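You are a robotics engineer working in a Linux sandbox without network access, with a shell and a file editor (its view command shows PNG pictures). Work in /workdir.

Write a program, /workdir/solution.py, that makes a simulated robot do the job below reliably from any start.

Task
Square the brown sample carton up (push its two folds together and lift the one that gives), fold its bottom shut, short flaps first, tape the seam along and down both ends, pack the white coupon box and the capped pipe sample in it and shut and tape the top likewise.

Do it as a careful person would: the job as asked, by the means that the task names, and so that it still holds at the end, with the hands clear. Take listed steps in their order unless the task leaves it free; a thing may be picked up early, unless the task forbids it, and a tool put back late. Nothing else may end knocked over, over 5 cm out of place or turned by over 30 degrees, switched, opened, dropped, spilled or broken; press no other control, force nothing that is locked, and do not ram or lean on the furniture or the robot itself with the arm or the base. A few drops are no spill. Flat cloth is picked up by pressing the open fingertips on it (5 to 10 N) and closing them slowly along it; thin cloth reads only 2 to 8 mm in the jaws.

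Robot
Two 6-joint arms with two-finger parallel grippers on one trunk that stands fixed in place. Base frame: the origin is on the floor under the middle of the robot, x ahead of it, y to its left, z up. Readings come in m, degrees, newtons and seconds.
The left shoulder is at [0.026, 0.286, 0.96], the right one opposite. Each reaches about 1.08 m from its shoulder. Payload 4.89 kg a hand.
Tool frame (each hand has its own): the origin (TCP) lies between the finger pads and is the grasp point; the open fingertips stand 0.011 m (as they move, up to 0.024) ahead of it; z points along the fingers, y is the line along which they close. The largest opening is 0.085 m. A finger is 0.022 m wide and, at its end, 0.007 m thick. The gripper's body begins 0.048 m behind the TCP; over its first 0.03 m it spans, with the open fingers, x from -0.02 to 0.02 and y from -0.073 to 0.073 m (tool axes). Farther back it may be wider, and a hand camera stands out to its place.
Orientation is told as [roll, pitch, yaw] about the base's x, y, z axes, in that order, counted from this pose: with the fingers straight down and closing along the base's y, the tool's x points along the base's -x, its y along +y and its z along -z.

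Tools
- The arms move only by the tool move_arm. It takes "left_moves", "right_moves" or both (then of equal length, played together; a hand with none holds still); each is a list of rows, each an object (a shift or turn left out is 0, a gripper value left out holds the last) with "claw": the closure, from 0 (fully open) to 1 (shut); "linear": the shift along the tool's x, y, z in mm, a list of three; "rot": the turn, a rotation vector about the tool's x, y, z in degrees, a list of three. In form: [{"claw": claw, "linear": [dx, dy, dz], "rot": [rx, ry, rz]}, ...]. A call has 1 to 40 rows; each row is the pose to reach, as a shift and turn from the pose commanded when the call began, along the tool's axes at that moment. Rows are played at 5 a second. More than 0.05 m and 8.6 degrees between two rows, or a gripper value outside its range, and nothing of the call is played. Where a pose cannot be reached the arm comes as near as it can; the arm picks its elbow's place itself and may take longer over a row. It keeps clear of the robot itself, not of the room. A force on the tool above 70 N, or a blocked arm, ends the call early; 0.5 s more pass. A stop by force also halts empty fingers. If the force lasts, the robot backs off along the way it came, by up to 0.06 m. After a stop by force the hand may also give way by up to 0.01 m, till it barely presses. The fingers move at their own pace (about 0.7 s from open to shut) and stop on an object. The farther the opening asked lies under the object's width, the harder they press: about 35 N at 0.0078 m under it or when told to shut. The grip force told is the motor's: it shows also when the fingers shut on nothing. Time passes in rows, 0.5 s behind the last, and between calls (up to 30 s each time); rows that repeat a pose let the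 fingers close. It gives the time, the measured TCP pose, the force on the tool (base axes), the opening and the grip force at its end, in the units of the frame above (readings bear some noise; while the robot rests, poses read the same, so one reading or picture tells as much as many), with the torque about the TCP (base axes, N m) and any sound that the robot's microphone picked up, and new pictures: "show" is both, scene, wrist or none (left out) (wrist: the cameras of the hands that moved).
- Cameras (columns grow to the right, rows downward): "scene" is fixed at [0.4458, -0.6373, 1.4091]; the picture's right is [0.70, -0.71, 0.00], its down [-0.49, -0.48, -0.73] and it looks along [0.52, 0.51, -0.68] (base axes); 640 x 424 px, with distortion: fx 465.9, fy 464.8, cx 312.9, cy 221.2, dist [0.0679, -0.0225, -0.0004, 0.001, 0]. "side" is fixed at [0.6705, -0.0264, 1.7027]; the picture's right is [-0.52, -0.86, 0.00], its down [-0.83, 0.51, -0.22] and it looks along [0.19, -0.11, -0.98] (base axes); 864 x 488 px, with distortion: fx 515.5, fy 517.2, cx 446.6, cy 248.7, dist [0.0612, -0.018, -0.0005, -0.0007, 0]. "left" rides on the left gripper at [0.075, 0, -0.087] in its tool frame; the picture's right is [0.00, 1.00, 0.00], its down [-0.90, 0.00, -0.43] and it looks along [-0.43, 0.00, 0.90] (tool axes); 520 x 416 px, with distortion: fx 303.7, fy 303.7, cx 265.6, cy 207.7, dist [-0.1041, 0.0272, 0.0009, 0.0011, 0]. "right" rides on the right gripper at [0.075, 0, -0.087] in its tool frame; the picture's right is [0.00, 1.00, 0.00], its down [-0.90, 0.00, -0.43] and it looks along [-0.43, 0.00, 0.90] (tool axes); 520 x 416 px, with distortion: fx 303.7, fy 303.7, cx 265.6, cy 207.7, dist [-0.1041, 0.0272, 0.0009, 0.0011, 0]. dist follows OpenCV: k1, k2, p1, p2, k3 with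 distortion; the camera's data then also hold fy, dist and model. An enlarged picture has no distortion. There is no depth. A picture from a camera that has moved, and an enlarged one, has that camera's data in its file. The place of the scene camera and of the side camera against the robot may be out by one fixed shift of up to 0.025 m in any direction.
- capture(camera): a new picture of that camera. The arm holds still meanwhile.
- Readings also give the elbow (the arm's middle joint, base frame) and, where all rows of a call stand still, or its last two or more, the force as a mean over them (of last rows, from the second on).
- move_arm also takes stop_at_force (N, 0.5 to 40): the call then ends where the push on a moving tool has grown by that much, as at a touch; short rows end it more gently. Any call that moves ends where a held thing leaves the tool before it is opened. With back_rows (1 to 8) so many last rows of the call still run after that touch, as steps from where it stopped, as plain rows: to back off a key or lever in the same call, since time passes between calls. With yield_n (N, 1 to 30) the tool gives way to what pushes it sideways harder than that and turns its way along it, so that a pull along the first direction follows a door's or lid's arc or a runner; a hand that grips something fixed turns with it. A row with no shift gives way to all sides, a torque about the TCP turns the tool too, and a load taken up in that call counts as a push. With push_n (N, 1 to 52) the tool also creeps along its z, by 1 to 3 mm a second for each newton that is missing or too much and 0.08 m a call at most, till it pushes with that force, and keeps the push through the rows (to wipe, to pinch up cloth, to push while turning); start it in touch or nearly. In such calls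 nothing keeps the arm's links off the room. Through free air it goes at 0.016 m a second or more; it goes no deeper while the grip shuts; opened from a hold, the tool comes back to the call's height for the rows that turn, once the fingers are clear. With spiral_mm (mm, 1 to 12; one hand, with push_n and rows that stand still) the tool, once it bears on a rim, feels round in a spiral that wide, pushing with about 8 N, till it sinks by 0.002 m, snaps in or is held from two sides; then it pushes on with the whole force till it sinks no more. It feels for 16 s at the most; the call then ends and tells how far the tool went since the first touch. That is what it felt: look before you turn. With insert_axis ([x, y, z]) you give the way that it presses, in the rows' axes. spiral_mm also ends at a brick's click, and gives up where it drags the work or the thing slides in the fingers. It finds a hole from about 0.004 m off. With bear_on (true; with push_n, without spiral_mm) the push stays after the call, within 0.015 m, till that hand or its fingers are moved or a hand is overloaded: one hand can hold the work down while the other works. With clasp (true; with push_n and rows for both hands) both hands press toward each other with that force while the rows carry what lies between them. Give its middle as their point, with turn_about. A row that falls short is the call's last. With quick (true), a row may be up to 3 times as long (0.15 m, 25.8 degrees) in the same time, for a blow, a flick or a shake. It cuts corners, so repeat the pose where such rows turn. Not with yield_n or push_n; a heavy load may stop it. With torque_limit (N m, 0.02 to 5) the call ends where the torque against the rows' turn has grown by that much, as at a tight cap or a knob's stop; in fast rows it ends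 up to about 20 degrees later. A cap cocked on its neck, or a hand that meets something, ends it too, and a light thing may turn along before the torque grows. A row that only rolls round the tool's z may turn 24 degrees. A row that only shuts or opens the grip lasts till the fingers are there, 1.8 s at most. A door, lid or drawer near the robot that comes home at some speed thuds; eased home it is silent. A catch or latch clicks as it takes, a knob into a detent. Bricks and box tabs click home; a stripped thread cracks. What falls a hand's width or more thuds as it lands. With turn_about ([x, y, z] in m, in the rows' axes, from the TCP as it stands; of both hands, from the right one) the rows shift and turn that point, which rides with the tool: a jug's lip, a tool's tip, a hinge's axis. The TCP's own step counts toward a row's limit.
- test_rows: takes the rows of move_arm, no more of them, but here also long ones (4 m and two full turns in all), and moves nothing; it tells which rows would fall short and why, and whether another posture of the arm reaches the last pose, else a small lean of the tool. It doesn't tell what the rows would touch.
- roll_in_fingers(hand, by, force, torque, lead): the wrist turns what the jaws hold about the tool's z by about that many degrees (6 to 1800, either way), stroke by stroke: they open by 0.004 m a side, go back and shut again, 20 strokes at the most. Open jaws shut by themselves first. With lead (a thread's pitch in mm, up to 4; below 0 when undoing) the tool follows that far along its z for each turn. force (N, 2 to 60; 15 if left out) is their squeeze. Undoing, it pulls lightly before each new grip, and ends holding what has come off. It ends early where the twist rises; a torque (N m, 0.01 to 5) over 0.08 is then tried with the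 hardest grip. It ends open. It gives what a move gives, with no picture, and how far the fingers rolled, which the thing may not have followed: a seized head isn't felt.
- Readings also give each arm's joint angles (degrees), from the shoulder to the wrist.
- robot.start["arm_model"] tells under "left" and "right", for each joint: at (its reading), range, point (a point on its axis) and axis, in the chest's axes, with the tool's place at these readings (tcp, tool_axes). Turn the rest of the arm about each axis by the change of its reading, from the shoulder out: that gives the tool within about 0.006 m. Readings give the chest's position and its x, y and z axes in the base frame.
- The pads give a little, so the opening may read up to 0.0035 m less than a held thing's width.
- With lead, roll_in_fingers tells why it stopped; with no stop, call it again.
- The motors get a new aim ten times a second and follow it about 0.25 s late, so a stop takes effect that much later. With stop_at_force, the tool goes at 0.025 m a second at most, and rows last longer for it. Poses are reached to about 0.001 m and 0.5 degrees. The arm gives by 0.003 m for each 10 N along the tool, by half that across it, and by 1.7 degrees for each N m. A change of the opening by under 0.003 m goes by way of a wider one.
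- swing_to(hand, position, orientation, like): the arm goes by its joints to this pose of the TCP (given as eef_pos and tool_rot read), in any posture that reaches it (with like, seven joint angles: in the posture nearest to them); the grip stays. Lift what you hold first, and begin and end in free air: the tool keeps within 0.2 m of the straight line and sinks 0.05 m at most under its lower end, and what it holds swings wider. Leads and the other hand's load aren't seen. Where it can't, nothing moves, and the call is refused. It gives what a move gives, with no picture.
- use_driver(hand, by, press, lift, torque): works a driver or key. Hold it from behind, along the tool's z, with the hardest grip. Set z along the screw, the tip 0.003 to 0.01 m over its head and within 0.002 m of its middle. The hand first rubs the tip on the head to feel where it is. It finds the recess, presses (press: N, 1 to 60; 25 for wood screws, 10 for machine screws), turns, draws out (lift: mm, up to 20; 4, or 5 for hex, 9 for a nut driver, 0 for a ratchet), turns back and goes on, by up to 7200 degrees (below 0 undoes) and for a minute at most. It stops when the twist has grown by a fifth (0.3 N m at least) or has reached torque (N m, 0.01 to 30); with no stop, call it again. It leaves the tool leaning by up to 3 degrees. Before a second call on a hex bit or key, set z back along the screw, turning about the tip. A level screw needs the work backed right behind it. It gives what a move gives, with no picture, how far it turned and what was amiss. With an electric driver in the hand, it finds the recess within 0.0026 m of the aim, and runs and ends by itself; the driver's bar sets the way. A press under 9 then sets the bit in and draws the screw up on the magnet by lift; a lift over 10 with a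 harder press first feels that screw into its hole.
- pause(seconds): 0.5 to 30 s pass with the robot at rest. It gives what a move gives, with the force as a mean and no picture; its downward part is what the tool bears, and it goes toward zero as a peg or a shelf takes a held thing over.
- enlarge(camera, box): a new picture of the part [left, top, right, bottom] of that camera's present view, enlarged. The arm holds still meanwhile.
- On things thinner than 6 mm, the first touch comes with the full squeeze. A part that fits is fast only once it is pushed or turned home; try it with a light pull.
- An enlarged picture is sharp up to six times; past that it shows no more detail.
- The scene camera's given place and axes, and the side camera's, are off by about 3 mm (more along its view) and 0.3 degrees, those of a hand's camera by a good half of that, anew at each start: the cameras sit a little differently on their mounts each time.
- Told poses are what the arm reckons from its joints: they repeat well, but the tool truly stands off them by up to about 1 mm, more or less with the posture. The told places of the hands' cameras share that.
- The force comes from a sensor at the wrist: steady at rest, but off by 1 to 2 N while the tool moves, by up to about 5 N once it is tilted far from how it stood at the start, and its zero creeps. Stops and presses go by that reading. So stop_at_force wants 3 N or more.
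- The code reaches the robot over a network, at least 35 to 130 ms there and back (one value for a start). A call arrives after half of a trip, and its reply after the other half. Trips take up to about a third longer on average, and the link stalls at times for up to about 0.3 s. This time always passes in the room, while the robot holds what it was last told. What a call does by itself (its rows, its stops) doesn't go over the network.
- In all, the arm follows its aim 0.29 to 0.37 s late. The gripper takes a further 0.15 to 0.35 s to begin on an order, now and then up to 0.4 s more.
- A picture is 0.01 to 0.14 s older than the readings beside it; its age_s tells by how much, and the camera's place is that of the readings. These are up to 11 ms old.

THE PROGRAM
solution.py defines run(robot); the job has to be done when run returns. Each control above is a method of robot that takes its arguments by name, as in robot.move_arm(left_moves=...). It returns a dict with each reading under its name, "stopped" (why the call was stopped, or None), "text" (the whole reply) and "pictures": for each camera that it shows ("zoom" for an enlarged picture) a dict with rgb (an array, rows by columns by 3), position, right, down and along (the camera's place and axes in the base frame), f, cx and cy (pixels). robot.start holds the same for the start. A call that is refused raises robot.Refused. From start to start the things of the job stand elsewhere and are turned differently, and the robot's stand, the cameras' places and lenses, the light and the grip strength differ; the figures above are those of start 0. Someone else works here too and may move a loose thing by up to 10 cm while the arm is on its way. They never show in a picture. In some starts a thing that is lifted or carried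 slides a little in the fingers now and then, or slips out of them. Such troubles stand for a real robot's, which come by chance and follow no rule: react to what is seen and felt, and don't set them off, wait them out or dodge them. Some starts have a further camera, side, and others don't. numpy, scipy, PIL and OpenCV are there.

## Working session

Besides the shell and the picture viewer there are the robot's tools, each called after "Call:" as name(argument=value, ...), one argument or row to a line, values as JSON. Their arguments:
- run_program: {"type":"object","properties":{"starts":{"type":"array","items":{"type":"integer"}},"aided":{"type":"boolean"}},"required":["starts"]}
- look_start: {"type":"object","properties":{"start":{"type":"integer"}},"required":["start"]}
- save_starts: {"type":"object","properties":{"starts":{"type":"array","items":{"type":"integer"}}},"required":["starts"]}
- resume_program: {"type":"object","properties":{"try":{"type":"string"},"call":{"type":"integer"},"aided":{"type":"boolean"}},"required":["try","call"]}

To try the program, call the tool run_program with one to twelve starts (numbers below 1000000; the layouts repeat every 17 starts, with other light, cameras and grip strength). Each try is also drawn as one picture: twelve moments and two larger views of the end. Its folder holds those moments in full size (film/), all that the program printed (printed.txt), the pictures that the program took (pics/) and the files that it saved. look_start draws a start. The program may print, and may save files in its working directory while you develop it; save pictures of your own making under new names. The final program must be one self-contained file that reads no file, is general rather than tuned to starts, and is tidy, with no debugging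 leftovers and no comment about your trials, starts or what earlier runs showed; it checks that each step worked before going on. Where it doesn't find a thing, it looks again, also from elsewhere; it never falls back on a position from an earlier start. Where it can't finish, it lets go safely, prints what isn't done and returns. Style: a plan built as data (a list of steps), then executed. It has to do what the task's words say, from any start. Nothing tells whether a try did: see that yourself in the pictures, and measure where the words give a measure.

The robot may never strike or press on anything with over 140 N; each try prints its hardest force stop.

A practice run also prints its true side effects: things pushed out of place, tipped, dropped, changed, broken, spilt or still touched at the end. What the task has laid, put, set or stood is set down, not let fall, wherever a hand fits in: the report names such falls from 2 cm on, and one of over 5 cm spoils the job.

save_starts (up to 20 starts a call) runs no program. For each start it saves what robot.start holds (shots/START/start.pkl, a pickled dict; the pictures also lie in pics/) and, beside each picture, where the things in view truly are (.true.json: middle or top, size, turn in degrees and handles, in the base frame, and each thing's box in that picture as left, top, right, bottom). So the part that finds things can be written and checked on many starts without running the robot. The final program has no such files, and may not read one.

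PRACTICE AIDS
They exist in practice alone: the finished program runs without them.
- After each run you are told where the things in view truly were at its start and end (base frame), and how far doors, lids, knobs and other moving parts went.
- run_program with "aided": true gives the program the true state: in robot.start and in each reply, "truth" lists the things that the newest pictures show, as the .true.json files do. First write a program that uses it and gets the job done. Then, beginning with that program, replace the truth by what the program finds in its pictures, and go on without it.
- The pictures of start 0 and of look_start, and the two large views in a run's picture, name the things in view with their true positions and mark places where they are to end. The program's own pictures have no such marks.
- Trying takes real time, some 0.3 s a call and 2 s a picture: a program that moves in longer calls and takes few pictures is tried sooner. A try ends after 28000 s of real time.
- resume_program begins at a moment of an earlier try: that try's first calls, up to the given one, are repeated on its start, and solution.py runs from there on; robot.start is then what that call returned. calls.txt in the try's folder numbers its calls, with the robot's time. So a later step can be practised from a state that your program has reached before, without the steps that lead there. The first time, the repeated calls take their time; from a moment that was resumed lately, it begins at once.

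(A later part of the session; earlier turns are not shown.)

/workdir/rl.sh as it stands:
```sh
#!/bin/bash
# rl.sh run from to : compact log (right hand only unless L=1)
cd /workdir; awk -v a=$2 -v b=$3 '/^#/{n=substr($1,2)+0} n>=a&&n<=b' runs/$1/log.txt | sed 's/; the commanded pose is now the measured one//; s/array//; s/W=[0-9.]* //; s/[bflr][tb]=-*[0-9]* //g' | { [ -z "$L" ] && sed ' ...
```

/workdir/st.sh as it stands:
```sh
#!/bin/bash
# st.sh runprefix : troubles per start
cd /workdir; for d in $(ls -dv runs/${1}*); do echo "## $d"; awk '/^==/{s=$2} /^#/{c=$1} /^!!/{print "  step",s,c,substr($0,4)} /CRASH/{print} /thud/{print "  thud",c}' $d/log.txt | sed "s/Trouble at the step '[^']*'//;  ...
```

View /workdir/v/b.png

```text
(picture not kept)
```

```bash
cd /workdir; ./st.sh 038_start1[2468] | grep -v "does not have the shape\|does not show all"
```

```text
## runs/038_start12
  step 8 #122 Trouble at 'tape the bottom': the tape gun has slipped in the fingers
  thud #130
  step 8 #149 Trouble at 'tape the bottom': : stopped in row 9 (right hand): the held thing left the tool
  thud #171
  step 8 #171 Trouble at 'tape the bottom': : stopped in row 7 (right hand): the held thing left the tool
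  step 8 #222 Trouble at 'tape the bottom': towing the gun ended early: stopped in row 1 (right hand): the force on the tool changed by as much as was asked
  thud #265
  step 8 #265 Trouble at 'tape the bottom': the gun's handle does not show in the hand
  step 8 #282 FAILED tape the bottom
## runs/038_start14
  step 8 #128 Trouble at 'tape the bottom': : the pose is out of reach
  step 19 #444 DONE
## runs/038_start16
  step 18 #367 Trouble at 'tape the top': no tape was heard coming off the roll
  step 19 #492 DONE
## runs/038_start18
  step 1 #20 Trouble at 'make room': the left fingers stand 0.0000 m apart, not 0.0500 m
  step 1 #32 Trouble at 'make room': a sample still lies in the way
  step 18 #394 Trouble at 'tape the top': the roller does not bear on the carton
  step 18 #434 Trouble at 'tape the top': : stopped in row 8 (right hand): the held thing left the tool
  step 18 #525 Trouble at 'tape the top': the roller does not bear on the carton
  step 18 #567 Trouble at 'tape the top': : stopped in row 12 (right hand): the held thing left the tool
  step 18 #599 Trouble at 'tape the top': the tape gun does not lie ready
  step 18 #630 FAILED tape the top
```

```bash
cd /workdir && ./rl.sh 038_start12 114 266 | sed 's/ C\[.*//' | grep -v "o8[45]\.[0-9] *$" | grep -v carton | cut -c1-150
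```

```text
  look21 tape gun (0, ([ 0.727 , -0.494 , -0.8965])) [0.63] err (array([0.3, 0.5, 0. ]), -1.0, 0) 3.1s
#117  R[761,-494,849] F[-0.2,-0.2,0.9] o60.0
  look22 tape gun (0, ([ 0.726 , -0.493 , -0.5977])) [0.46, 0.2, 0.17, 0.35] err (array([-0.8,  2. ,  0. ]), -1.0, 0) 16.2s
#119  R[760,-493,839] F[0.0,0.3,1.3] o60.0
#120  R[760,-493,770] F[-0.4,-0.6,1.4] o60.0
#121  R[759,-493,770] F[0.0,-0.5,1.1] o22.0
#122  R[760,-493,1020] F[-0.3,-0.2,-2.8] o23.2
  look23 held [-11.1   0.   22. ] -30.0 err [-2.7 45.2]
!! Trouble at 'tape the bottom': the tape gun has slipped in the fingers
#124  R[761,-494,1099] F[0.0,-0.1,-3.6] o23.2
#125  L[635,149,1158] F[-0.1,0.6,0.5] o60.0
#126 R[761,-494,1099] F[-0.1,-0.1,-3.4] o23.2
#127  L[635,149,1158] F[-0.1,0.6,0.5] o60.0
#129  R[761,-493,1159] F[-0.3,-0.1,-3.1] o23.2
#130  R[756,-493,942] F[0.2,0.0,0.8] o0.0 | heard: thud
#131  R[756,-493,942] F[0.4,-0.3,0.7] o0.0 | stopped in row 1 (right hand): the held thing left the tool
#132  R[756,-493,943] F[0.1,0.0,1.0] o60.8
#133  R[756,-493,1040] F[-0.1,0.0,0.9] o60.8
#134  R[756,-493,1040] F[-0.1,0.0,1.3] o60.8
  look26 tape gun (0, ([ 0.702 , -0.51  , -5.6781])) [0.63] err (array([0.3, 0.6, 0. ]), -6.0, 0) 1.2s
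#144  R[737,-512,849] F[-0.2,-0.1,1.2] o60.4
  look27 tape gun (0, ([ 0.7   , -0.508 , -6.2758])) [0.48] err (array([-1.6,  1.6,  0. ]), -6.0, 0) 1.7s
#146  R[735,-510,839] F[0.3,-0.1,1.2] o60.4
#147  R[735,-511,769] F[-0.1,0.2,1.4] o60.4
#148  R[734,-511,769] F[0.6,-0.6,1.6] o22.0
#149  R[735,-511,925] F[0.0,-0.5,0.9] o0.0 | stopped in row 9 (right hand): the held thing left the tool
!! Trouble at 'tape the bottom': a move ended early: stopped in row 9 (right hand): the held thing left the tool
#150 R[735,-511,924] F[-0.2,-0.1,1.1] o60.4
#151 R[734,-511,1039] F[0.0,-0.1,0.7] o60.4
#152  L[635,150,1160] F[-0.4,0.6,0.4] o60.0
#154  R[734,-511,1039] F[-0.2,0.1,0.6] o60.4
  look30 tape gun (0, ([ 0.689 , -0.557 ,  2.0919])) [0.61] err (array([0.3, 1.4, 0. ]), 2.0, 0) 0.9s
#164  R[724,-556,851] F[0.3,-0.2,1.1] o60.4
  look31 tape gun (0, ([ 0.687 , -0.557 ,  2.3908])) [0.48] err (array([-1.8,  1.9,  0. ]), 2.0, 0) 1.6s
#166  R[723,-555,841] F[0.2,-0.3,0.8] o60.4
#167  R[722,-556,771] F[-0.1,0.0,1.1] o60.4
#168  R[722,-556,770] F[-1.0,0.2,3.1] o22.0
#169  R[721,-555,1021] F[-0.1,-0.1,-2.9] o22.0
  look32 held [-3.7  0.   3.4] -10.0 err [-0.8  8.1]
#171  R[743,-453,1080] F[0.2,-1.7,1.1] o0.0 | heard: thud stopped in row 7 (right hand): the held thing left the tool
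!! Trouble at 'tape the bottom': a move ended early: stopped in row 7 (right hand): the held thing left the tool
#172 R[742,-455,1080] F[-0.3,-0.4,0.8] o60.4
#173 R[742,-455,1080] F[-0.2,-0.5,0.4] o60.4
#174  L[635,150,1160] F[-0.2,0.5,0.5] o60.0
#176  R[742,-455,1080] F[0.0,-0.3,0.5] o60.4
  look35 tape gun (2, ([ 0.65  , -0.622 , 78.4202])) [0.23, 0.21, 0.54, 0.2] err (array([-0.2,  1.8, -1. ]), 78.0, 176) 3.4s
  look38 tape gun (2, ([ 0.649 , -0.622 , 78.1243])) [0.24, 0.18, 0.53, 0.22] err (array([-0.8,  1.6, -1. ]), 78.0, 176) 8.7s
#195 test_rows
#196  R[652,-603,883] F[0.0,-0.5,0.5] o70.4
#197  R[652,-603,764] F[-0.5,-0.4,0.6] o70.4
#198  R[652,-603,765] F[-0.9,-0.2,6.8] o22.0
#199  R[712,-397,766] F[-1.2,-0.3,2.6] o22.0
#200  R[710,-398,806] F[-0.1,-0.3,-2.0] o22.0
#201  R[710,-398,807] F[-0.2,0.1,-0.1] o60.8
#202  R[667,-451,818] F[0.4,-0.2,0.1] o60.8
#203  R[666,-451,1040] F[0.4,-0.2,0.6] o60.8
  look40 tape gun (1, ([ 0.611 , -0.4485, -7.2418])) [0.23, 0.43, 0.21, 0.33] err (array([5.1, 1.4, 4.4]), -10.0, 90) 6.0s
  look43 tape gun (1, ([ 0.607 , -0.4475, -8.2294])) [0.13, 0.38, 0.16, 0.29] err (array([1.4, 0.8, 4.4]), -10.0, 90) 11.4s
#216 test_rows
#217  R[628,-418,903] F[-0.1,-0.2,1.0] o70.4
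#218  R[628,-418,783] F[-0.3,0.0,1.2] o70.4
#219  R[628,-418,783] F[-0.5,-0.9,1.0] o34.0
#220  R[644,-418,788] F[1.5,0.9,4.7] o34.0 | stopped in row 1 (right hand): touch
#221  R[643,-418,787] F[0.1,0.0,0.9] o60.4
#222  R[625,-416,855] F[-0.1,-0.4,0.7] o60.4
!! Trouble at 'tape the bottom': towing the gun ended early: stopped in row 1 (right hand): the force on the tool changed by as much as was asked; the
#223 R[626,-416,855] F[-0.2,-0.4,0.6] o60.8
#224 R[627,-416,1040] F[-0.4,-0.1,1.1] o60.8
#225  L[635,150,1160] F[0.0,0.9,0.4] o60.0
#227  R[627,-416,1040] F[-0.1,0.2,0.4] o60.8
  look46 tape gun (1, ([ 0.6255, -0.4477, -6.5835])) [0.26, 0.61, 0.26, 0.47] err (array([2.4, 0.3, 2.4]), -8.0, 90) 4.9s
  look49 tape gun (1, ([ 0.6235, -0.4477, -6.5835])) [0.17, 0.44, 0.17, 0.3] err (array([0.4, 0.3, 2.4]), -8.0, 90) 9.8s
#246 test_rows
#247  R[644,-418,905] F[0.1,-0.1,1.2] o70.4
#248  R[644,-419,784] F[0.0,-0.2,1.0] o70.4
#249  R[644,-419,784] F[0.2,-0.6,1.1] o34.4
#250  R[704,-419,797] F[-0.1,-0.5,-3.6] o34.0
#251  R[704,-419,797] F[0.5,-0.5,-3.9] o34.0
#252  R[704,-419,797] F[0.3,-0.3,-0.4] o60.8
#253  R[681,-474,832] F[0.2,-0.5,0.2] o60.8
#254  R[682,-473,1042] F[0.0,-0.1,0.3] o60.8
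  look51 tape gun (0, ([  0.6875,  -0.4177, -27.793 ])) [0.6] err (array([0.1, 0.4, 0. ]), -27.0, 0) 1.8s
#258  R[719,-435,851] F[0.3,0.5,2.0] o60.4
  look52 tape gun (0, ([  0.6865,  -0.4167, -27.4942])) [0.48] err (array([-0.8,  1.9,  0. ]), -27.0, 0) 3.2s
#260  R[718,-434,842] F[0.1,0.6,1.7] o60.4
#261  R[718,-434,772] F[0.2,0.1,1.8] o60.4
#262  R[718,-434,772] F[0.5,0.5,1.5] o22.0
#263  R[717,-433,1021] F[0.3,0.6,-3.1] o22.0
  look53 held [-3.7  0.   4.6] -11.5 err [ 0.2 11. ]
#265  R[784,-258,1195] F[-0.2,-1.0,0.5] o0.0 | heard: thud
!! Trouble at 'tape the bottom': the gun's handle does not show in the hand
```

```bash
cd /workdir && for d in runs/034_* runs/038_*; do echo -n "$d: "; grep -E "held \[|o0.0 \||^== (8|18) " $d/log.txt | sed -E 's/.*held \[ *([-0-9.]+) +[-0-9.]+ +([-0-9.]+) *\] ([-0-9.]+).*/\3/; s/^==.*/|/; s/^#.*R\[.*o0.0 \|.*held thing.*/DROP/; s/^#.*thud.*/THUD/; /^#/d' | tr '\n' ' '; echo; done; ./rl.sh 038_start18 366 394 | sed 's/ C\[.*//' | cut -c1-120; ./rl.sh 038_start18 512 525 | sed 's/ C\[.*//' | cut -c1-120
```

```text
runs/034_start2: |   look19 held [-2.5  0.5  3.4 -8.5] cost 0.32 err [ 1.5 11. ]   look20 held [-3.5  1.4  0.6 -7.4] cost 0.22 err [1.9 1.3]   look21 held [-3.   1.2  0.5 -7.3] cost 0.28 err [1.2 2.4]   look22 held [-5.8  0.7  0.1 -6.6] cost 0.25 err [1.2 1.2]   look23 held [-5.4  0.9  1.6 -9.3] cost 0.28 err [2.1 7.4] |   look42 held [-0.8  0.8  3.4 -7.5] cost 0.33 err [1.4 9.7]   look43 held [-1.3  1.1  0.8 -6.9] cost 0.17 err [1.4 2.4]   look44 held [-1.2  1.   0.7 -6.8] cost 0.17 err [1.1 1.7] DROP   look48 held [-2.4  0.9  1.8 -8.6] cost 0.36 err [ 1.7 12.4]   look49 held [-2.7  1.8 -1.3 -6.3] cost 0.21 err [1.4 2.6]   look50 held [-2.4  1.8 -1.6 -6.2] cost 0.13 err [1.9 1. ]   look51 held [-3.4  0.8 -1.6 -5.4] cost 0.49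 err [1.3 2.2]   look52 held [-2.4  0.5 -0.9 -6.5] cost 0.31 err [2.1 4.4] 
runs/034_start3: |   look23 held [-8.6 -2.   3.4  0.4] cost 0.31 err [-5.9  1.4]   look24 held [-8.6 -1.2  4.9 -0.1] cost 0.31 err [-5.   4.7]   look25 held [-8.4 -1.6  5.1 -0.4] cost 0.56 err [-5.1  4.2]   look26 held [-9.3 -2.   5.7 -0.6] cost 0.36 err [-5.6  7.9]   look27 held [-9.4 -1.7  3.6 -0.8] cost 0.32 err [-5.6  3.5] |   look46 held [-9.2 -1.8  5.   0.7] cost 0.29 err [-5.1  2.6]   look47 held [-8.7 -1.4  6.   0. ] cost 0.63 err [-5.2  5.2]   look48 held [-8.7 -1.8  5.9  0.2] cost 0.31 err [-5.5  3.5]   look49 held [-9.5 -2.2  6.5 -0.2] cost 0.44 err [-5.7  5.5]   look50 held [-9.9 -1.9  4.2  0. ] cost 0.33 err [-5.4  0.5] 
runs/034_start4: |   look17 held [-1.   2.7  1.4  1. ] cost 0.41 err [-1.6 -3.5]   look18 held [-1.   2.   2.   0.2] cost 0.47 err [-1.  -0.8]   look19 held [-0.9  2.4  1.5  0.3] cost 0.43 err [-1.1 -1.1]   look20 held [-1.4  0.2  1.1  0.7] cost 0.43 err [-0.9 -0.9]   look21 held [-1.6  0.8  0.9  0.4] cost 0.29 err [-1.8 -2.8] |   look40 held [-1.8  2.9  1.9  0.8] cost 0.40 err [-1.7 -1. ]   look41 held [-1.6  2.2  3.1 -0. ] cost 0.49 err [-1.4  2.6]   look42 held [-1.1  2.4  2.4  0.3] cost 0.44 err [-1.   2.1]   look43 held [-1.7  0.3  1.5  0.9] cost 0.56 err [-1.4 -1.9]   look44 held [-1.9  0.9  1.4  0.6] cost 0.32 err [-1.8 -3.1] 
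runs/034_start5: |   look16 held [ -2.9   0.4   2.  -10.6] cost 0.33 err [-0.9 10.2]   look17 held [-2.3  1.1  0.6 -9.4] cost 0.24 err [-1.1  4. ]   look18 held [-2.4  1.   0.  -9. ] cost 0.20 err [-1.   1.5]   look19 held [-3.1  0.2  0.  -8.3] cost 0.40 err [-1.3  2.2]   look20 held [ -3.4   0.3   1.5 -10.3] cost 0.22 err [-0.6 10. ] |   look39 held [ -3.6   0.5   2.9 -12. ] cost 0.29 err [-1.1 10.9]   look40 held [ -3.3   1.    1.7 -10.6] cost 0.27 err [-1.   4.4]   look41 held [ -3.3   0.9   0.8 -10.4] cost 0.33 err [-1.7  3.8]   look42 held [ -3.8   0.5   2.4 -10.6] cost 0.33 err [-0.6  8.2]   look43 held [ -3.8   0.4   2.4 -11.5] cost 0.27 err [-0.3  8.5] 
runs/034_start6: |   look17 held [-15.5  -1.1  25.5 -34.1] cost 0.44 err [-3.  40.3]   look18 held [  0.   7. -15.  24.] cost 6.33 err [   9.3 -192. ]   look22 held [-1.7 -0.1  1.9 -8.8] cost 0.22 err [-1.4  8.2]   look23 held [-1.7 -0.6  0.1 -7.9] cost 0.18 err [-2.   1.2]   look24 held [-1.6 -1.1  0.7 -7.9] cost 0.18 err [-1.6  1.2]   look25 held [-2.2 -2.2  0.8 -7.5] cost 0.50 err [-2.4  4. ] DROP 
runs/034_start7: |   look19 held [-4.1 -2.4  4.6  0.3] cost 0.24 err [-3.3  1.7]   look20 held [-4.3 -3.1  5.9 -0.3] cost 0.49 err [-3.2  5.6]   look21 held [-4.2 -2.9  5.5 -0.3] cost 0.65 err [-3.5  3. ]   look22 held [-4.9 -3.6  5.9 -0.5] cost 0.59 err [-3.1  5.8]   look23 held [-5.5 -2.9  4.3 -1.2] cost 0.24 err [-3.7  5.3] |   look42 held [-6.1 -2.8  4.1  0.8] cost 0.24 err [-3.4  0.8]   look43 held [-6.  -2.8  5.5 -0. ] cost 0.66 err [-3.3  4.5]   look44 held [-6.4 -2.7  5.   0.4] cost 0.31 err [-3.9  3.8]   look45 held [-6.7 -3.3  5.7  0.2] cost 0.46 err [-3.2  6. ]   look46 held [-7.2 -2.9  4.2 -0.9] cost 0.25 err [-4.   3.1] 
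runs/034_start8: |   look18 held [-2.4  1.2  0.2 -0.8] cost 0.27 err [1.  0.8]   look19 held [-3.8  2.7 -0.  -6.8] cost 0.19 err [0.6 2.1]   look20 held [-3.3  2.6 -0.1 -6.9] cost 0.18 err [0.7 1.1]   look21 held [-3.5  2.3 -1.  -5.5] cost 0.28 err [0.6 1.8]   look22 held [-3.2  1.1 -0.8 -6.5] cost 0.24 err [1.2 4.4] |   look41 held [-2.1  1.   0.5  0.2] cost 0.26 err [ 0.9 -0.9]   look42 held [-2.2  2.5  1.3 -0.4] cost 0.41 err [ 0.3 -0.2]   look43 held [-2.   1.7  1.5 -0.2] cost 0.42 err [0.4 0. ]   look44 held [-15.7   1.9   0.9  -4.5] cost 0.20 err [0.5 5.5]   look45 held [-15.9   1.6  -0.3  -6. ] cost 0.16 err [0.9 3.9] 
runs/034_start9: |   look19 held [-7.8  2.5  0.7 -7.1] cost 0.31 err [-2.7 10.7]   look20 held [-8.2  2.2  0.8 -7.2] cost 0.33 err [-2.6  8.9]   look21 held [-7.9  2.6  0.5 -6.8] cost 0.30 err [-2.3  9.1]   look22 held [-8.2  1.4 -1.5 -4.3] cost 0.34 err [-2.4  1.5]   look23 held [-7.9  2.  -1.  -5.2] cost 0.34 err [-2.5  4.9] |   look43 held [-1.7  2.5  0.4 -6.5] cost 0.21 err [-2.8  8.7] DROP 
runs/038_start10: | 1.0 0.8 0.7 0.8 0.8 | 0.8 1.0 1.1 0.9 1.0 
runs/038_start11: | -11.9 -10.8 -11.5 -8.6 -7.8 -7.9 -8.2 -11.5 -9.8 -10.9 -12.8 -11.3 -12.1 -13.2 -12.6 -11.6 -12.1 -11.0 -11.6 | -9.2 -8.5 -8.4 -9.7 -9.7 -9.1 -8.9 -10.0 -10.1 -9.3 -9.4 -9.9 -9.0 -8.9 -9.3 -8.8 -8.1 -7.8 -8.9 
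runs/038_start12: | -30.0 THUD DROP DROP -10.0 DROP -11.5 THUD 
runs/038_start13: | -9.1 -7.7 -7.8 -8.0 -5.8 | -10.9 -9.5 -9.1 -9.8 -8.0 
runs/038_start14: | -9.0 -8.0 -8.4 -7.4 -7.6 -6.7 -7.0 | -5.8 -5.3 -5.9 -6.1 -5.9 
runs/038_start15: | 0.9 0.1 0.2 -0.2 -0.1 | -0.1 -1.3 -1.2 -1.4 -1.5 
runs/038_start16: | 0.9 -1.2 -1.2 -1.7 -1.9 | -8.6 -7.5 -7.6 -7.7 -8.3 -7.0 -7.3 -7.4 -7.8 
runs/038_start17: | -8.5 -7.1 -7.1 -7.1 -5.8 | -2.4 -5.0 -4.1 -4.5 -4.1 
runs/038_start18: | -9.0 -7.7 -7.8 -7.6 -7.9 | -9.5 -8.4 -8.3 -7.6 DROP -9.4 -8.3 -8.4 -8.4 -8.0 DROP 
#366 R[714,-54,1061] F[1.5,0.1,3.6] o22.1 | heard: rip
#367 R[675,-54,1057] F[1.7,0.4,3.5] o22.1 | heard: rip
#368 R[636,-55,1050] F[0.6,0.1,2.6] o22.1 | heard: rip
#369  R[598,-56,1041] F[1.6,0.3,2.0] o22.1 | heard: rip
#370  R[560,-57,1028] F[1.0,0.9,0.8] o22.1 | heard: rip
#371  R[560,-58,1028] F[0.1,0.8,2.8] o22.1
#372 R[524,-58,1013] F[0.9,1.0,2.3] o22.1 | heard: rip
#373  R[491,-59,997] F[0.5,1.2,2.8] o22.1 | heard: rip
#374  L[756,-8,868] F[3.1,1.8,0.7] o85.1
#375  L[756,-9,859] F[1.4,2.0,14.5] o85.8
#376  L[756,-9,859] F[-0.1,2.1,24.3] o85.8
#377 R[487,-59,997] F[0.8,1.4,2.3] o22.1
#378 R[484,-59,997] F[1.4,1.4,2.1] o22.1
#379 R[481,-60,997] F[1.6,1.6,1.9] o22.1
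#380 R[478,-60,996] F[1.5,1.1,2.0] o22.1
#381 R[475,-60,997] F[-0.8,1.4,2.7] o22.1
#382 R[472,-60,995] F[-2.2,0.8,-0.8] o22.1
#383 R[470,-60,996] F[0.4,1.2,-3.4] o22.1
#384 R[458,-60,986] F[0.4,0.9,-3.1] o22.1
#385 R[460,-59,982] F[0.4,1.4,-3.1] o22.1
#386 R[464,-60,982] F[-0.6,0.6,-3.5] o22.1
#387 R[466,-59,983] F[-3.5,1.2,-2.8] o22.1
#388 R[467,-59,982] F[-4.1,1.6,-3.0] o22.4 | heard: rip
#389 R[468,-59,982] F[-4.7,1.5,-3.1] o22.4
#390 R[469,-59,983] F[-4.5,1.2,-3.6] o22.7
#391 R[470,-59,983] F[-4.5,1.5,-3.2] o22.7
#392 R[471,-59,983] F[-4.7,1.7,-3.3] o22.7
#393 R[472,-59,982] F[-4.6,1.7,-2.7] o23.0
#394 R[472,-60,982] F[-4.8,1.7,-3.1] o23.0
!! Trouble at 'tape the top': the roller does not bear on the carton
#512 R[474,-58,996] F[-1.6,0.9,3.1] o22.1
#513 R[471,-58,994] F[-1.1,1.1,-0.7] o22.1
#514 R[468,-57,994] F[0.5,0.7,-3.9] o22.1
#515 R[457,-58,985] F[0.3,0.7,-3.1] o22.1
#516 R[460,-58,981] F[0.5,1.0,-3.4] o22.1
#517 R[462,-58,981] F[0.1,1.0,-3.2] o22.1
#518 R[465,-58,982] F[-1.4,1.0,-3.0] o22.1
#519 R[467,-58,981] F[-3.7,1.1,-2.7] o22.1
#520 R[469,-58,981] F[-3.9,1.0,-3.0] o22.4 | heard: rip
#521 R[469,-58,980] F[-4.6,1.0,-2.5] o22.4
#522 R[470,-57,981] F[-4.9,0.8,-3.1] o22.7
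#523 R[471,-57,981] F[-4.5,1.1,-3.0] o22.7
#524 R[472,-57,980] F[-4.6,1.4,-3.2] o23.0
#525 R[473,-57,981] F[-4.3,1.3,-3.7] o23.0
!! Trouble at 'tape the top': the roller does not bear on the carton
```

```bash
cd /workdir; L=1 ./rl.sh 038_start14 127 128 | cut -c1-170; grep "^#128" runs/038_start14/log.txt | cut -c90-420; echo; L=1 ./rl.sh 038_start18 9 21 | sed 's/ C\[.*//'| cut -c1-140; echo;  ./rl.sh 038_start18 594 599 | sed 's/ C\[.*//'| cut -c1-140; echo; sed -n '/^== 13/,/^== 16/p' runs/038_start16/log.txt | sed 's/; the commanded pose is now the measured one//; s/ C\[.*//' | grep -v "o8[45]\.[0-9] W" | tail -32 | cut -c1-160
```

```text
#127  L[685,70,932] F[-0.9,0.9,25.7] o86.4 R[788,-131,1191] F[-0.3,-0.8,-4.4] o22.0 C[734,147,866] y180 t90
#128  L[685,69,932] F[-1.5,0.8,25.9] o86.4 R[876,56,1172] F[-0.7,-1.2,-4.6] o22.0 | right hand out of reach, approached as far as the arm can: row 10 (row 10: joint 3 at 
!! Trouble at 'tape the bottom': a move ended early: the pose is out of reach
 hand out of reach, approached as far as the arm can: row 10 (row 10: joint 3 at its end (1 is at the shoulder); short by 0.016 m and 0.0 degrees) W=88.8 bb=90 fb=90 ft=1 lb=90 rb=90 C[734,147,866] y180 t90

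#9  L[690,150,1059] F[-0.1,0.5,0.5] o85.1
  look3 coupon box (0, ([  0.664 ,   0.091 , -53.1099])) [0.58] err (array([-0.,  2.,  0.]), -53.0, 0) 0.7s
#11  L[689,150,1060] F[0.5,0.5,0.1] o85.1
#12  L[689,150,1060] F[0.3,0.5,-0.1] o85.1
  look4 pipe sample (0, ([0.791, 0.222, 0.   ])) [0.68] err (array([-1., -0.,  0.]), -123.0, 0) 0.3s
== 1 make room @13
#14 test_rows
#15  L[663,91,851] F[-0.1,-0.3,0.4] o78.4
  look5 coupon box (0, ([  0.665 ,   0.091 , -53.1099])) [0.57] err (array([1., 2., 0.]), -53.0, 0) 0.7s
#17 test_rows
#18  L[665,90,840] F[0.4,-0.4,0.3] o78.4
#19  L[664,91,771] F[0.1,-0.1,0.3] o78.4
#20  L[664,91,771] F[-0.3,0.2,0.2] o0.0
!! Trouble at 'make room': the left fingers stand 0.0000 m apart, not 0.0500 m
#21  L[664,91,771] F[-0.3,-0.2,0.1] o60.5 R[650,-499,1059] F[-0.3,-0.2,-0.1] o60.2

#596  R[826,-445,850] F[0.1,-0.1,-0.1] o60.5
  look102 tape gun None [0.33, 0.11, 0.17, 0.1] err ([0.834, -0.348, 0.769], -32.0, 0) 9.7s
#598  R[825,-446,1040] F[0.5,0.3,0.2] o60.5
#599  R[651,-500,1058] F[0.3,0.5,-0.1] o85.1
  look103 tape gun (0, ([  0.742 ,  -0.315 , -31.6781])) [0.55] err (array([-2.6, -1. ,  0. ]), -32.0, 0) 4.3s
!! Trouble at 'tape the top': the tape gun does not lie ready

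#247 test_rows W=89.4 fb=90 lb=90 rb=90
#248  L[703,236,863] F[-1.0,-0.5,0.9] o78.3 W=89.4 bb=90 fb=90 lb=90 rb=90
  look42 pipe sample (0, array([0.706, 0.238, 0.   ])) [0.62] err (array([-1., -1.,  0.]), -34.0, 0) 0.1s
#250 test_rows W=89.4 bb=90 fb=90 lb=90 rb=90
#251  L[707,238,854] F[-1.4,0.4,0.3] o78.3 W=89.4 bb=90 fb=90 lb=90 rb=90
#252  L[707,238,784] F[-0.9,0.2,0.9] o78.3 W=89.4 bb=90 fb=90 lb=90 rb=90
#253  L[707,238,784] F[-1.0,0.2,1.0] o51.3 W=89.4 bb=90 fb=90 lb=90 rb=90
#254  L[734,-26,984] F[-1.6,-0.1,-1.2] o51.3 W=89.4 bb=90 fb=90 lb=90 rb=90
#255  L[708,-26,839] F[-0.7,0.9,-0.1] o51.3 W=89.4 bb=90 fb=90 lb=90 rb=90
#256  L[709,-26,809] F[-0.7,1.6,-0.5] o51.3 W=89.4 bb=90 fb=90 lb=90 rb=90
#257  L[709,-26,801] F[-1.7,1.7,1.4] o51.3 | stopped in row 5 (left hand): touch W=89.4 bb=90 fb=90 lb=90 rb=90
#258  L[709,-26,802] F[-1.1,1.0,1.5] o61.2 W=89.4 bb=90 fb=90 lb=90 rb=90
#259  L[734,-27,985] F[-0.2,-0.7,-0.3] o61.2 W=89.4 bb=90 fb=90 lb=90 rb=90
  look43 carton [ 0.734  -0.0253  1.6628] [0.23] 90.0 (90.0, 90.0) (0.0, 0.0) err (array([-1.8, -0.6,  0.3]), 91.0, 90) 0.2s
  look44 pipe sample (0, array([ 0.693 , -0.0253,  0.    ])) [0.58] err (array([-1. ,  0.7, -4. ]), -113.0, 0) 0.2s
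== 15 fold the top's short flaps @267
#268  L[729,131,965] F[-1.1,0.0,1.1] o0.0 R[739,-182,965] F[0.5,-1.7,-0.5] o0.0 W=89.4 bb=90 fb=90 lb=90 rb=90
#269  L[730,131,906] F[0.0,-0.5,-0.6] o0.0 R[739,-182,905] F[0.5,-1.1,-0.5] o0.0 W=89.4 bb=90 fb=90 lb=90 rb=90
#270  L[732,36,869] F[-2.1,2.3,4.7] o0.0 R[736,-87,870] F[1.0,-1.6,4.0] o0.0 W=89.4 bb=90 fb=90 lb=90 lt=86 rb=90 rt=86
#271  L[731,55,817] F[-0.1,-3.0,3.7] o0.0 R[736,-107,816] F[0.8,2.1,2.6] o0.0 W=89.4 bb=90 fb=90 lb=90 lt=159 rb=90 rt=156
#272  L[732,47,894] F[-0.6,0.0,-0.1] o0.0 R[736,-98,894] F[0.4,-0.4,-0.2] o0.0 W=89.4 bb=90 fb=90 lb=90 lt=86 rb=90 rt=85
#273  L[732,47,1040] F[-0.5,-0.1,-0.3] o0.0 R[736,-98,1040] F[0.0,-0.3,-0.6] o0.0 W=89.4 bb=90 fb=90 lb=90 lt=86 rb=90 rt=85
  look45 carton [ 0.732  -0.0253  1.1085] [0.19, 0.21, 0.17] 90.0 (90.0, 90.0) (50, 0.0) err (array([-3.8,  0.2,  0.3]), 91.0, 90) 0.7s
!! Trouble at 'fold the top's short flaps': the carton does not have the shape that it should
#277  L[730,131,966] F[-0.4,-0.5,0.5] o0.0 R[735,-182,965] F[0.4,-1.2,0.2] o0.0 W=89.4 bb=90 fb=90 lb=90 lt=86 rb=90 rt=85
#278  L[730,130,906] F[-0.5,0.6,-0.1] o0.0 R[736,-182,906] F[0.4,-1.1,-0.6] o0.0 W=89.4 bb=90 fb=90 lb=90 lt=86 rb=90 rt=85
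#279  L[732,37,868] F[-1.2,0.2,1.5] o0.0 R[735,-87,867] F[0.4,-1.2,1.4] o0.0 W=89.4 bb=90 fb=90 lb=90 lt=89 rb=90 rt=88
#280  L[732,56,817] F[-0.1,-2.1,2.5] o0.0 R[734,-108,817] F[0.0,2.2,2.3] o0.0 W=89.4 bb=90 fb=90 lb=90 lt=160 rb=90 rt=158
#281  L[732,48,894] F[-0.4,-0.3,0.2] o0.0 R[734,-99,894] F[0.0,-0.5,-0.4] o0.0 W=89.4 bb=90 fb=90 lb=90 lt=91 rb=90 rt=90
#282  L[731,47,1040] F[-0.6,0.8,0.4] o0.0 R[734,-99,1040] F[-0.1,-0.7,-1.0] o0.0 W=89.4 bb=90 fb=90 lb=90 lt=91 rb=90 rt=90
  look46 carton [ 0.734  -0.0253  1.6628] [0.24, 0.17, 0.15] 90.0 (90.0, 90.0) (90.0, 0.0) err (array([-1.8, -0.6,  0.3]), 91.0, 90) 0.6s
== 16 turn the top seam toward the robot @285
```

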